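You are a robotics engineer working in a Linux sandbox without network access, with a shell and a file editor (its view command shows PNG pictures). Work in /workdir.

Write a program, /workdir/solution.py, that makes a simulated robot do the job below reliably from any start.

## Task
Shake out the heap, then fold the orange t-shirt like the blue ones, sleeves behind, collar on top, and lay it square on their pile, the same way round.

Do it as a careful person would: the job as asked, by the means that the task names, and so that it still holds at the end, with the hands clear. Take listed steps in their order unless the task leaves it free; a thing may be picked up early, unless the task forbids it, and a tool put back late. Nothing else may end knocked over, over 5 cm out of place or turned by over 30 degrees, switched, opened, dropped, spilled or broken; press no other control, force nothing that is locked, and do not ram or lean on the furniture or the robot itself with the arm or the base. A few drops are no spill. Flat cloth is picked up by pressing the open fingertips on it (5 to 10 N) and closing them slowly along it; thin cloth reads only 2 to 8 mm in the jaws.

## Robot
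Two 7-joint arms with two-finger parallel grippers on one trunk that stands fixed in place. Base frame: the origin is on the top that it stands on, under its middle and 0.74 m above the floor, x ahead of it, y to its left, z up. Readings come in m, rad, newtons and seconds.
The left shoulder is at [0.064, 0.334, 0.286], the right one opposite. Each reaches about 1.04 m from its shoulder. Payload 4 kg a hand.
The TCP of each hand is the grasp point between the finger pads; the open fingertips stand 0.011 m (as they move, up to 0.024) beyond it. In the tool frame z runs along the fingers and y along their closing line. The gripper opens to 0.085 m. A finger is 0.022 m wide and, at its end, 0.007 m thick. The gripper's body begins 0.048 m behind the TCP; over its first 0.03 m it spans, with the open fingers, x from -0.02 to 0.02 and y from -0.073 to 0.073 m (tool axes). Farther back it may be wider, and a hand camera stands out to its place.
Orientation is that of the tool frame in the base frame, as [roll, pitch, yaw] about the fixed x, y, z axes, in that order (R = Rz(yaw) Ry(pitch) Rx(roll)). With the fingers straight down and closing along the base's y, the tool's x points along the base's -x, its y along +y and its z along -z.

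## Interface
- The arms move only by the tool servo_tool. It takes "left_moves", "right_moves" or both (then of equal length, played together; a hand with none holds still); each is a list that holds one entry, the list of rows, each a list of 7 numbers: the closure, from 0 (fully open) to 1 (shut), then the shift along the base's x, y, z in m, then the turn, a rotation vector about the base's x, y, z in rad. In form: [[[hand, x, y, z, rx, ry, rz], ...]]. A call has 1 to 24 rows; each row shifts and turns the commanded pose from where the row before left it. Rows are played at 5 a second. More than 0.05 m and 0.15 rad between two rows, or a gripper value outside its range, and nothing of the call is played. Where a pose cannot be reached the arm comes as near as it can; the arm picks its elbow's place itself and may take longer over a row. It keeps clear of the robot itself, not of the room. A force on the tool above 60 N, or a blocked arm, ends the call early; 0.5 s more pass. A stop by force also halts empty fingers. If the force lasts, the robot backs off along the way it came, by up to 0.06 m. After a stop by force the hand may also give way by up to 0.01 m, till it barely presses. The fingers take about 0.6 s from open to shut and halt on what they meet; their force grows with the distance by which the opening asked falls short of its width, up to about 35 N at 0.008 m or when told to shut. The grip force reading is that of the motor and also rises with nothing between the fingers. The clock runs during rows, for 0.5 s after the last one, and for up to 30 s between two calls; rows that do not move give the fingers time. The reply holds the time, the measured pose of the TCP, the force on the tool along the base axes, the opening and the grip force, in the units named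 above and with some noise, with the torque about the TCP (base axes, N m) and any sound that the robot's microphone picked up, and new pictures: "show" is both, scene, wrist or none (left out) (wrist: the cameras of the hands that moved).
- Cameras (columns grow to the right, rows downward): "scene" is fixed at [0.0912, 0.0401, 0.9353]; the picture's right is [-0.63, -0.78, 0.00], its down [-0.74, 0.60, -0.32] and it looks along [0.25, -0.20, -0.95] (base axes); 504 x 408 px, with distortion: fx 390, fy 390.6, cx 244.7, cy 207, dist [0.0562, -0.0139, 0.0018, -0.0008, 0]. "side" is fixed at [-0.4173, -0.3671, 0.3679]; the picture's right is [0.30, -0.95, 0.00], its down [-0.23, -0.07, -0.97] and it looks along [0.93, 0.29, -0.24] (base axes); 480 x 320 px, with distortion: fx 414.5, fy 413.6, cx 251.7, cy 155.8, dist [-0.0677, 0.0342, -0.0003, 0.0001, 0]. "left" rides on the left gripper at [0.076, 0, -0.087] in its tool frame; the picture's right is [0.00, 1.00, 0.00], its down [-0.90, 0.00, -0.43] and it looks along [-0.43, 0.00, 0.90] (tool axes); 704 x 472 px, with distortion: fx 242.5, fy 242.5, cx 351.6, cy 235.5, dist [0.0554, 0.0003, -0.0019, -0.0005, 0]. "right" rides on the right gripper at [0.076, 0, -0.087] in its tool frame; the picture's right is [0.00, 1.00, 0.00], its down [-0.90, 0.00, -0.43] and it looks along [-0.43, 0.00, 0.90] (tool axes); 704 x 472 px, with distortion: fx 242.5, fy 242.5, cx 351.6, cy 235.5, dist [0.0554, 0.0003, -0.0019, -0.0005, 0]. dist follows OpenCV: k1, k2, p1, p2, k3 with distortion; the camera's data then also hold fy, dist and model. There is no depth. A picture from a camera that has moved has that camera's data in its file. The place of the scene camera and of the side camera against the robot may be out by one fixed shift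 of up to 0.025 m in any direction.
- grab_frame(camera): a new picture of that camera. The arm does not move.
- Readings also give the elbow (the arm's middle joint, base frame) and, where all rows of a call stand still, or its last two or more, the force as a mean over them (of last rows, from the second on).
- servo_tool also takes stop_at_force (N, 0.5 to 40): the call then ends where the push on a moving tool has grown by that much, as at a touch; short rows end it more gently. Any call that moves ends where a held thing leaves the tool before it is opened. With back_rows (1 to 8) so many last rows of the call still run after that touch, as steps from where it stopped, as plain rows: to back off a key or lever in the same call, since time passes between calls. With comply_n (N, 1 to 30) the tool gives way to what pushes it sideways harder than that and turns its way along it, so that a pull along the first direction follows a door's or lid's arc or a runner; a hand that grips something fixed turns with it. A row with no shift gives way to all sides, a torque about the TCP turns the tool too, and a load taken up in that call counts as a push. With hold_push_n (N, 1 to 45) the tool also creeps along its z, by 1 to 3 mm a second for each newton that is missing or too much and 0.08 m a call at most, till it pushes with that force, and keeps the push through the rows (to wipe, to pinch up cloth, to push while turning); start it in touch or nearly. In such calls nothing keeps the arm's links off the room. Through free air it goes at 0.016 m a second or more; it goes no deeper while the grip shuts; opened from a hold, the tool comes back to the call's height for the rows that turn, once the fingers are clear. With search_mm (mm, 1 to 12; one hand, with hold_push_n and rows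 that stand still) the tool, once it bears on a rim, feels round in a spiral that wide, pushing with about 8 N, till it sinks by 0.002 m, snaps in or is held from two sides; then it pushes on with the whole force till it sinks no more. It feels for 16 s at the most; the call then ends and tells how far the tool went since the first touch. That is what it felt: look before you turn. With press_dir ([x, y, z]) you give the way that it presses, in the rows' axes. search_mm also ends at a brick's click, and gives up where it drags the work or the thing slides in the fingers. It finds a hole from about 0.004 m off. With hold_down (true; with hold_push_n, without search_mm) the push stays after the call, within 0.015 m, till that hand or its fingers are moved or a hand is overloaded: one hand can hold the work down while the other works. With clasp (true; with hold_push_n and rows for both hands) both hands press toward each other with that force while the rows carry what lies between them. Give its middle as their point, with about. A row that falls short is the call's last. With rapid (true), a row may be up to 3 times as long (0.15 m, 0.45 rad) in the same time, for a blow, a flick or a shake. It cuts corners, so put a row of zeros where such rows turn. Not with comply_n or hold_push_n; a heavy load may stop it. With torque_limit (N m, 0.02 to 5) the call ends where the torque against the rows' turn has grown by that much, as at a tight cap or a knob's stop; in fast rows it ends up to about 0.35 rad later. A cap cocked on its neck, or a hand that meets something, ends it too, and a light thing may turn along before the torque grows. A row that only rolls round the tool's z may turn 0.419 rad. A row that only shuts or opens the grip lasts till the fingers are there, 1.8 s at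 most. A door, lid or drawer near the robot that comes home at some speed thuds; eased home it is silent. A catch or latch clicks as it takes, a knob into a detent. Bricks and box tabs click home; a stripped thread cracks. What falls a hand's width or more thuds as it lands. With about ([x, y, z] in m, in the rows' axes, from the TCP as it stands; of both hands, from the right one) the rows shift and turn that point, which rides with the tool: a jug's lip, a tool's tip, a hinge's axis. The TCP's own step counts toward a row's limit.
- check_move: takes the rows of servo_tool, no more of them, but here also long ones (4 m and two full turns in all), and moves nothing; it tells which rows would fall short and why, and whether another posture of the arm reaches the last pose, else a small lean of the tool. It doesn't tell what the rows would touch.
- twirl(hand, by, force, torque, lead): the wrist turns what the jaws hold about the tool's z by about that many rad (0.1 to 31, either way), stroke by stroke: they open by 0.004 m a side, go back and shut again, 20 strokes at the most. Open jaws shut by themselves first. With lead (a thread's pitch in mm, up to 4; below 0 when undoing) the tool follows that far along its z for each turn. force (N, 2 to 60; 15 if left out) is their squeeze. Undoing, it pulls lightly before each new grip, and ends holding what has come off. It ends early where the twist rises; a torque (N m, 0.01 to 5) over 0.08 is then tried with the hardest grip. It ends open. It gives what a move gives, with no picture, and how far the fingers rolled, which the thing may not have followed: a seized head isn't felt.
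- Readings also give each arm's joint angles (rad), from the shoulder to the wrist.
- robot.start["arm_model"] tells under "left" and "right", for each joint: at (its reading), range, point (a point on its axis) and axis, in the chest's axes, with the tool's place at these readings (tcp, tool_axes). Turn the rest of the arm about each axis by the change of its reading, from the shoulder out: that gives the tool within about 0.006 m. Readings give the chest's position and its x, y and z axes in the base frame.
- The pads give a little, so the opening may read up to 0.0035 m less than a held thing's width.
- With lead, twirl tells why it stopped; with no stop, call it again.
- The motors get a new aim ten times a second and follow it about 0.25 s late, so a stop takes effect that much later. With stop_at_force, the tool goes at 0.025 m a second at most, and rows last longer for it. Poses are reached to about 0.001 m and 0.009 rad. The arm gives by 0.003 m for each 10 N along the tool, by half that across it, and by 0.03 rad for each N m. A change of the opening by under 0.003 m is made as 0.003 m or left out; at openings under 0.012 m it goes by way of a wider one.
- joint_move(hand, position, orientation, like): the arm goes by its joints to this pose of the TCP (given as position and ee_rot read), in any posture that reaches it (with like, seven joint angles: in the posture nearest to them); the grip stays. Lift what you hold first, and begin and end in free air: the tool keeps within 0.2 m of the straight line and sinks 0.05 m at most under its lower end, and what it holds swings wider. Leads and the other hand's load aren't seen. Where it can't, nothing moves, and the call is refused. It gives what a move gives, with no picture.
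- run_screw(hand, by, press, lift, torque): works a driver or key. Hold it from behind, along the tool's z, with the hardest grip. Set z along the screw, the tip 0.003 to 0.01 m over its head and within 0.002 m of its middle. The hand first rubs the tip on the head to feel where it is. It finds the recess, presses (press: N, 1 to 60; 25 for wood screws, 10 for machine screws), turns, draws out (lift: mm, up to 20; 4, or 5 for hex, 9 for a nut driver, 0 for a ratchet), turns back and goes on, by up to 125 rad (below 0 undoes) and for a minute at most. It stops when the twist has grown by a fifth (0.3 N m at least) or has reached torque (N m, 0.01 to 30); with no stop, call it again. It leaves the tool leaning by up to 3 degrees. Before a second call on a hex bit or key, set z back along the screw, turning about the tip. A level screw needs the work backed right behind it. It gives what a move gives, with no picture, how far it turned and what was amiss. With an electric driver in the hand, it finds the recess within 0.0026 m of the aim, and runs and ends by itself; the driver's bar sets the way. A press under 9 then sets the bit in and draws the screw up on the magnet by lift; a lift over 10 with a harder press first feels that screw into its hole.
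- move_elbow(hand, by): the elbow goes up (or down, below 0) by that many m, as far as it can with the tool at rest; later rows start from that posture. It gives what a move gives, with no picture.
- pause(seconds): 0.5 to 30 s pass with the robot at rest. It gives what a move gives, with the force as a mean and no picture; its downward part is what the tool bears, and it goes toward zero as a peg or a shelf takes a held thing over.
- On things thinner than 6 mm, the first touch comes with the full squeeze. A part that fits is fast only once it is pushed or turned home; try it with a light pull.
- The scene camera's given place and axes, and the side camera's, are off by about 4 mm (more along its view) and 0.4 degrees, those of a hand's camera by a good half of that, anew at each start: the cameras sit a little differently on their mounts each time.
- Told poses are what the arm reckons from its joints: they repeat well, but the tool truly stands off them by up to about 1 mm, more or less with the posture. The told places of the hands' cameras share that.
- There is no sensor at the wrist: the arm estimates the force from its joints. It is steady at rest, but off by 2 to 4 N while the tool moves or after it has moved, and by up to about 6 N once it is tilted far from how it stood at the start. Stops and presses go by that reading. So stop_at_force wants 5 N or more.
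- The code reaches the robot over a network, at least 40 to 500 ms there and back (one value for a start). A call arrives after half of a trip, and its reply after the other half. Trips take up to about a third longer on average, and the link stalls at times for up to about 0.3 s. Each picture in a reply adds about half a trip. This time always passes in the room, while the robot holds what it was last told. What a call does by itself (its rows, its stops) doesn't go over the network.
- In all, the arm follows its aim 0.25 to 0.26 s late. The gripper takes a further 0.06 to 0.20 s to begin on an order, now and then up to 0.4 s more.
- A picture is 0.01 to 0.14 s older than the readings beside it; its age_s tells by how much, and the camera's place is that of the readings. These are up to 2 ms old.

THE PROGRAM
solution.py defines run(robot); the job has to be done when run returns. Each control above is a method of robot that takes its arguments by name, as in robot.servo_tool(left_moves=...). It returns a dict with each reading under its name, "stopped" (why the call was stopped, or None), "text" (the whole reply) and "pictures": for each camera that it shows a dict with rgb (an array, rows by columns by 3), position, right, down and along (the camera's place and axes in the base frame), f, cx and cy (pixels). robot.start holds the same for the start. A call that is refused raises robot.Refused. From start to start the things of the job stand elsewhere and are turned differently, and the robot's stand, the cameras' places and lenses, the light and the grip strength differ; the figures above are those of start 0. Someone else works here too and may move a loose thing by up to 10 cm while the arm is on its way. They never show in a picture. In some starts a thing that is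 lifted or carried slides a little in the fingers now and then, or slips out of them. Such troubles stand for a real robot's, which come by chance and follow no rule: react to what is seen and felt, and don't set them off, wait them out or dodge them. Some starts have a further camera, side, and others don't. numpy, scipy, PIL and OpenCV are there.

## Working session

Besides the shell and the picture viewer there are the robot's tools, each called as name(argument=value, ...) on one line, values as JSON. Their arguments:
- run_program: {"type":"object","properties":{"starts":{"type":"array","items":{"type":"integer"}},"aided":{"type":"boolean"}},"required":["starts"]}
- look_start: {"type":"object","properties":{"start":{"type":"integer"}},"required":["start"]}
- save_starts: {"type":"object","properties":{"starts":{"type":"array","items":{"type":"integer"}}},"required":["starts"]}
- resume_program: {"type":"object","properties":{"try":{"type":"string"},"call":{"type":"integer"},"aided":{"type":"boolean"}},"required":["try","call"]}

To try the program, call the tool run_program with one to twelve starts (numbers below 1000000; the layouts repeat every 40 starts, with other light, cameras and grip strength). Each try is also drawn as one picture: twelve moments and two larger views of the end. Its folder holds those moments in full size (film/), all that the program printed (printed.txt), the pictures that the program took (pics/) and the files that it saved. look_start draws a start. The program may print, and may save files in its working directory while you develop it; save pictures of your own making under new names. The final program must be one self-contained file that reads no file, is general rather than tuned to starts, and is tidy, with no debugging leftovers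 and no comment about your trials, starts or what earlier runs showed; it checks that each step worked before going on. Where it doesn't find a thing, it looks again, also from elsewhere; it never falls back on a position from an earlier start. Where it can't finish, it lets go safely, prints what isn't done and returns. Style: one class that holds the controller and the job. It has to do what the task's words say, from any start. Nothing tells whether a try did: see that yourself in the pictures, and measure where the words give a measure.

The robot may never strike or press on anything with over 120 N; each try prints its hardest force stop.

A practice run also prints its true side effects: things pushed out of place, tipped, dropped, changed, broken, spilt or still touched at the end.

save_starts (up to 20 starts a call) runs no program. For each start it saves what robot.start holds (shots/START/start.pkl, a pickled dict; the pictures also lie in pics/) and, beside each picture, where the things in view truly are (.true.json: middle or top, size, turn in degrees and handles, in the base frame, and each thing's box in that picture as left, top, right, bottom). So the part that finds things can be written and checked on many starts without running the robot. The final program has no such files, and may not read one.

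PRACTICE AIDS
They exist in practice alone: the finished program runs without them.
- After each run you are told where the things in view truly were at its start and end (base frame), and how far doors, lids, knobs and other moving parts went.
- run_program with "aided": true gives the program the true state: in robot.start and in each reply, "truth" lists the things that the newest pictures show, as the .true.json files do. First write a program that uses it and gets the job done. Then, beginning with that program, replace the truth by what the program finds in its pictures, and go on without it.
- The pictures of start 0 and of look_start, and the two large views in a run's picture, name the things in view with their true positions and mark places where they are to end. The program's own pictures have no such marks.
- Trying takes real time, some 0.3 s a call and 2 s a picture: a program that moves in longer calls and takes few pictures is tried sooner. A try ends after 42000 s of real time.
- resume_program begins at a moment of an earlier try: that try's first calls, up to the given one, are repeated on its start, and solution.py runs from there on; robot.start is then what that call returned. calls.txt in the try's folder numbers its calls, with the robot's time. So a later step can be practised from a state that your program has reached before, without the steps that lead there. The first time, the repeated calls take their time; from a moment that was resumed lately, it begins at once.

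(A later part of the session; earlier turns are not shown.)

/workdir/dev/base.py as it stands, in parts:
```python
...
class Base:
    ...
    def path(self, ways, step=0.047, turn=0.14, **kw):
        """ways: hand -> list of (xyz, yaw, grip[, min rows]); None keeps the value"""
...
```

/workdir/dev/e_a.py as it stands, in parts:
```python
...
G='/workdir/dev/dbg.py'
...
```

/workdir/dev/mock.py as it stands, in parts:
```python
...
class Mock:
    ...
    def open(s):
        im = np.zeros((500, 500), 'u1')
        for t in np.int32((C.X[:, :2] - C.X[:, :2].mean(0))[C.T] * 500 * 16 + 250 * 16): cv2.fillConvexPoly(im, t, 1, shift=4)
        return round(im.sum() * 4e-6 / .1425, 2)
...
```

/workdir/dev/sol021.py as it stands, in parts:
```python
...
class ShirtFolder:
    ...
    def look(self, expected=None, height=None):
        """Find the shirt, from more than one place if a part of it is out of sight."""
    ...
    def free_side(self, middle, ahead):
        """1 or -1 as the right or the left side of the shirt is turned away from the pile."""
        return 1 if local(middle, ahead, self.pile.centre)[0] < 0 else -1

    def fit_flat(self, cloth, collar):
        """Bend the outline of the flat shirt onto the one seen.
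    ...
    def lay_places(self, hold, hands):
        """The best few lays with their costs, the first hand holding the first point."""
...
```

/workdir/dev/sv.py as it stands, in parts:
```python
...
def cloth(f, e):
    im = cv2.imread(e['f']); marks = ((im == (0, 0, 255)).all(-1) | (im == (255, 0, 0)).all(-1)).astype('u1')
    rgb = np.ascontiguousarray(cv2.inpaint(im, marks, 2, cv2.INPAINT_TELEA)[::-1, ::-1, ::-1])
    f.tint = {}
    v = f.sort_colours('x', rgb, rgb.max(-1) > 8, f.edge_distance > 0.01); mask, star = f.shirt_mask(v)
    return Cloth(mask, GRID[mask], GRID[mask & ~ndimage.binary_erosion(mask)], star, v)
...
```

View /workdir/v/s6015.png

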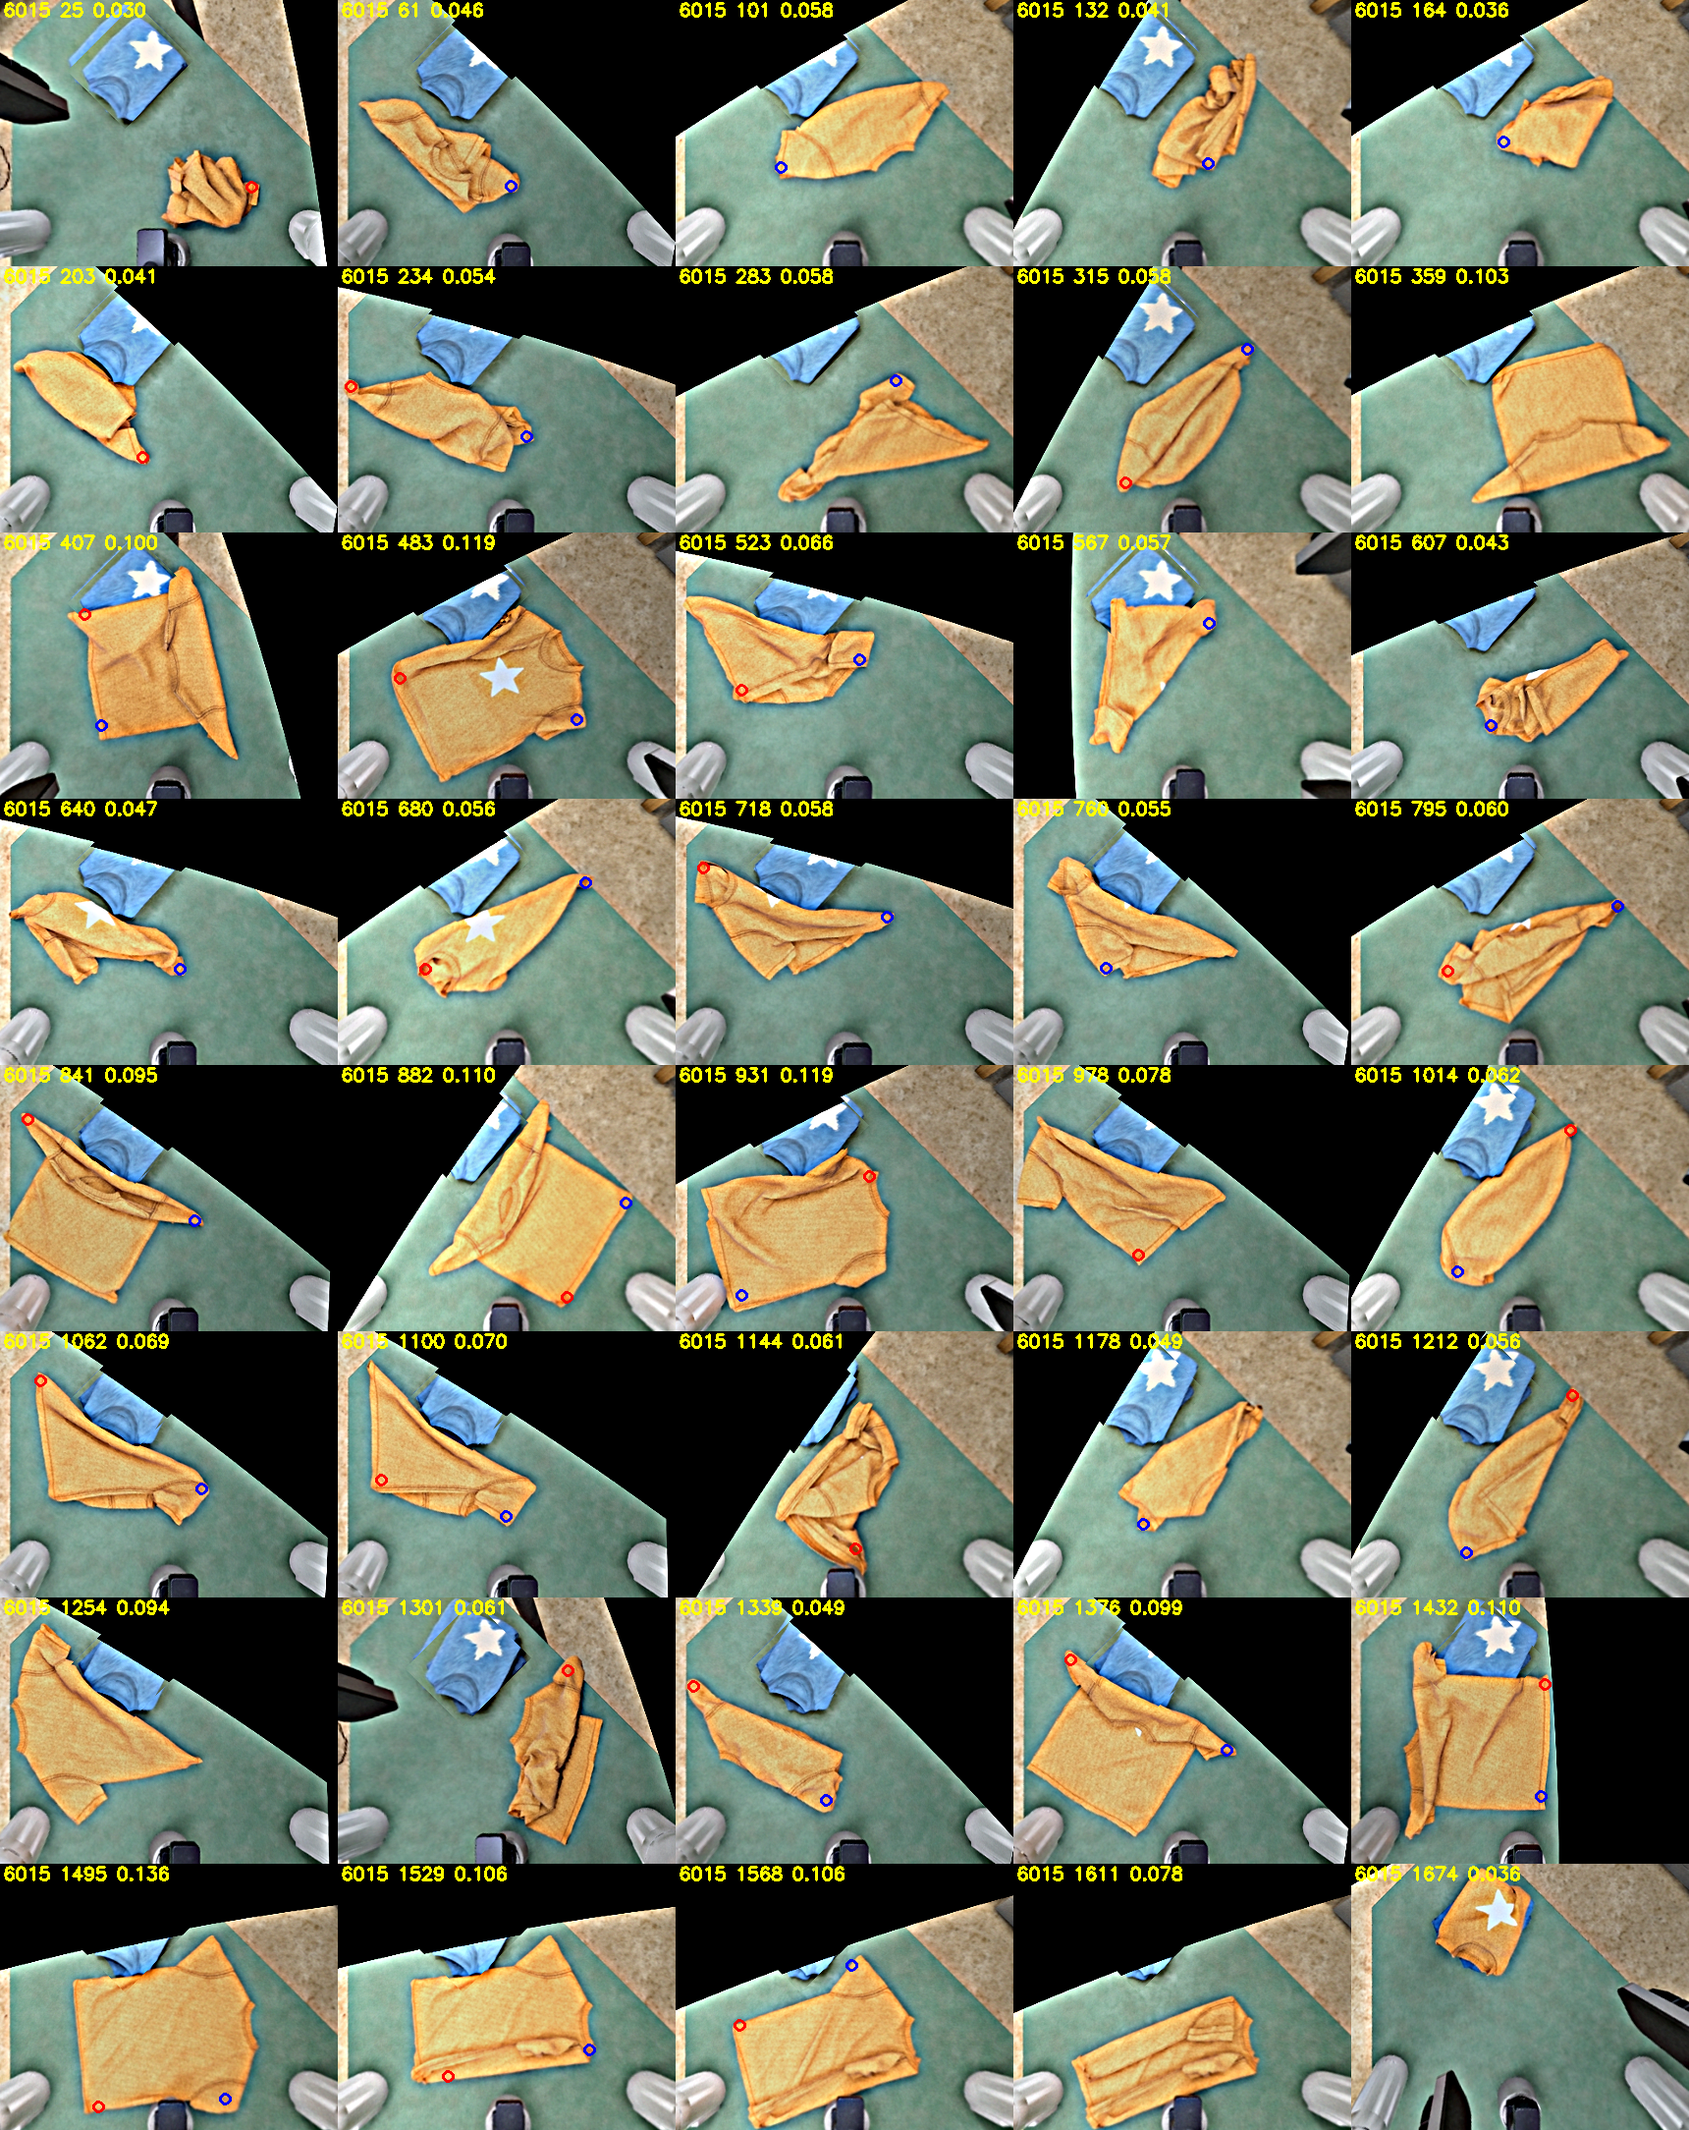

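```bash
cd /workdir/dev; grep -v -E "joint_move|truth|plan " ../runs/mock_start32/log.txt | cut -c1-170 | tail -22; cat > x10.py <<'E'
"""the finished file in the mock, from a flat shirt"""
import sys,time; sys.path.insert(0,'/workdir/dev')
from mock import Mock, os, np
S=int(sys.argv[2]); G={}; exec(open(sys.argv[1]).read(),G); C=G['ShirtFolder']
class Proxy:
    def __init__(s,m): s.m=m; s.start=m.start; s.Refused=m.Refused
    def __getattr__(s,k): return lambda **kw: getattr(s.m,k)(**kw)
os.makedirs(f'/tmp/mk{os.getpid()}'); os.chdir(f'/tmp/mk{os.getpid()}'); m=Mock(S,bend=.018); L=[]
def spread(s):
    if s.lays: print(sys.argv[1:],L,'would start over at',round(m.t)); raise SystemExit
    l=s.lay_places(G['BY_THE_HEM'],G['HANDS'])[0][1]; c=l.end-.184*l.drag
    m.flat(c,float(G['heading'](-l.drag)),False); s.centre=c; cloth=s.look(); s.lays.append(G['Laid'](G['BY_THE_HEM'],l))
    flat=s.fit_flat(cloth,-l.drag); return cloth,flat,s.free_side(cloth.points.mean(0),flat.ahead)
C.spread=spread
def spy(n):
    f=getattr(C,n)
    def g(s,*a):
        try: r=f(s,*a)
        except Exception as e: L.append(f'{n}: {e}'); raise
        L.append(n+(f'={r}' if n=='square_up' else '')); return r
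    setattr(C,n,g)
for n in('fold_sides','stack','square_up'): spy(n)
G['run'](Proxy(m)); print(sys.argv[1:],L,'returned at',round(m.t))
E
(timeout 70 python3 x10.py /workdir/solution.py 32 & timeout 70 python3 x10.py /workdir/dev/sol021.py 32; wait); (timeout 100 python3 x10.py /workdir/solution.py 5 & timeout 100 python3 x10.py /workdir/solution.py 4; wait)
```

```text
   overhang left 0.0 hand at [0.049 0.021] m07_overrawl.png
   overhang right -0.002 hand at [-0.018  0.313] m09_overrawr.png
[100s 17 #39] looked side l [0.36, 0.5, 0.33] F[0.1, 0.2, 1.6] w0.085 r [0.297, -0.112, 0.463] F[0.1, -1.4, -0.5] w0.085
   fold edge 1 [0.099 0.1   0.097 0.096 0.095 0.094 0.091 0.09 ] other [0.154 0.155 0.157 0.158 0.158 0.199 0.218 0.234] pile 0.05
[120s 18 #47] pinched l [0.149, 0.064, 0.024] F[1.5, 0.0, 5.4] w0.005 r [0.445, 0.058, 0.024] F[-1.6, -0.7, 5.5] w0.005
   overhang left -0.009 hand at [-0.025  0.027] m12_overrawl.png
   overhang right -0.028 hand at [0.02  0.319] m14_overrawr.png
   overhang left -0.001 hand at [-0.044  0.027] m16_overrawl.png
   overhang right 0.001 hand at [0.    0.319] m18_overrawr.png
[152s 22 #59] looked side l [0.36, 0.5, 0.33] F[-0.7, -0.7, -1.1] w0.085 r [0.297, -0.112, 0.463] F[-0.3, 1.0, -0.4] w0.085
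[179s 23 #68] pinched l [0.084, -0.187, 0.024] F[-0.3, -1.5, 3.5] w0.005 r [0.339, -0.327, 0.024] F[-1.2, 0.6, 4.9] w0.005
   overhang left -0.009 hand at [0.039 0.018] m21_overrawl.png
   overhang right -0.001 hand at [-0.032  0.297] m23_overrawr.png
   overhang left -0.001 hand at [0.058 0.018] m25_overrawl.png
   overhang right -0.002 hand at [-0.03   0.297] m27_overrawr.png
[204s 28 #79] looked side l [0.36, 0.5, 0.33] F[0.5, 0.3, 0.8] w0.085 r [0.297, -0.112, 0.463] F[-0.7, 0.1, -1.0] w0.085
   strip [ 0.104 -0.019] -18.8 0.29 [-0.132 -0.008] [0.142 0.422] [np.float64(0.259), np.float64(0.255), np.float64(0.235), np.float64(0.185), np.float64(0.154)]
   strip [ 0.104 -0.019] -18.8 0.29 [-0.132 -0.008] [0.142 0.422] [np.float64(0.259), np.float64(0.255), np.float64(0.235), np.float64(0.185), np.float64(0.154)]
[204s 28 #79] SETBACK the sides are not folded in evenly l [0.36, 0.5, 0.33] F[0.5, 0.3, 0.8] w0.085 r [0.297, -0.112, 0.463] F[-0.7, 0.1, -1.0] w0.085
[206s 28 #80] end l [0.36, 0.5, 0.38] F[-1.2, 1.0, 1.4] w0.05 r [0.296, -0.112, 0.513] F[-0.3, -0.1, -0.5] w0.05

mingap 0.020065913485038403 t 206.19999999999257 real 28.152697563171387
['/workdir/solution.py', '32'] ['fold_sides: the sides are not folded in evenly'] would start over at 206
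['/workdir/dev/sol021.py', '32'] ['fold_sides: the sides are not folded in evenly'] would start over at 206
['/workdir/solution.py', '5'] ['fold_sides: the shirt no longer lies flat'] would start over at 151
['/workdir/solution.py', '4'] ['fold_sides: the sides are not folded in evenly'] would start over at 327
```

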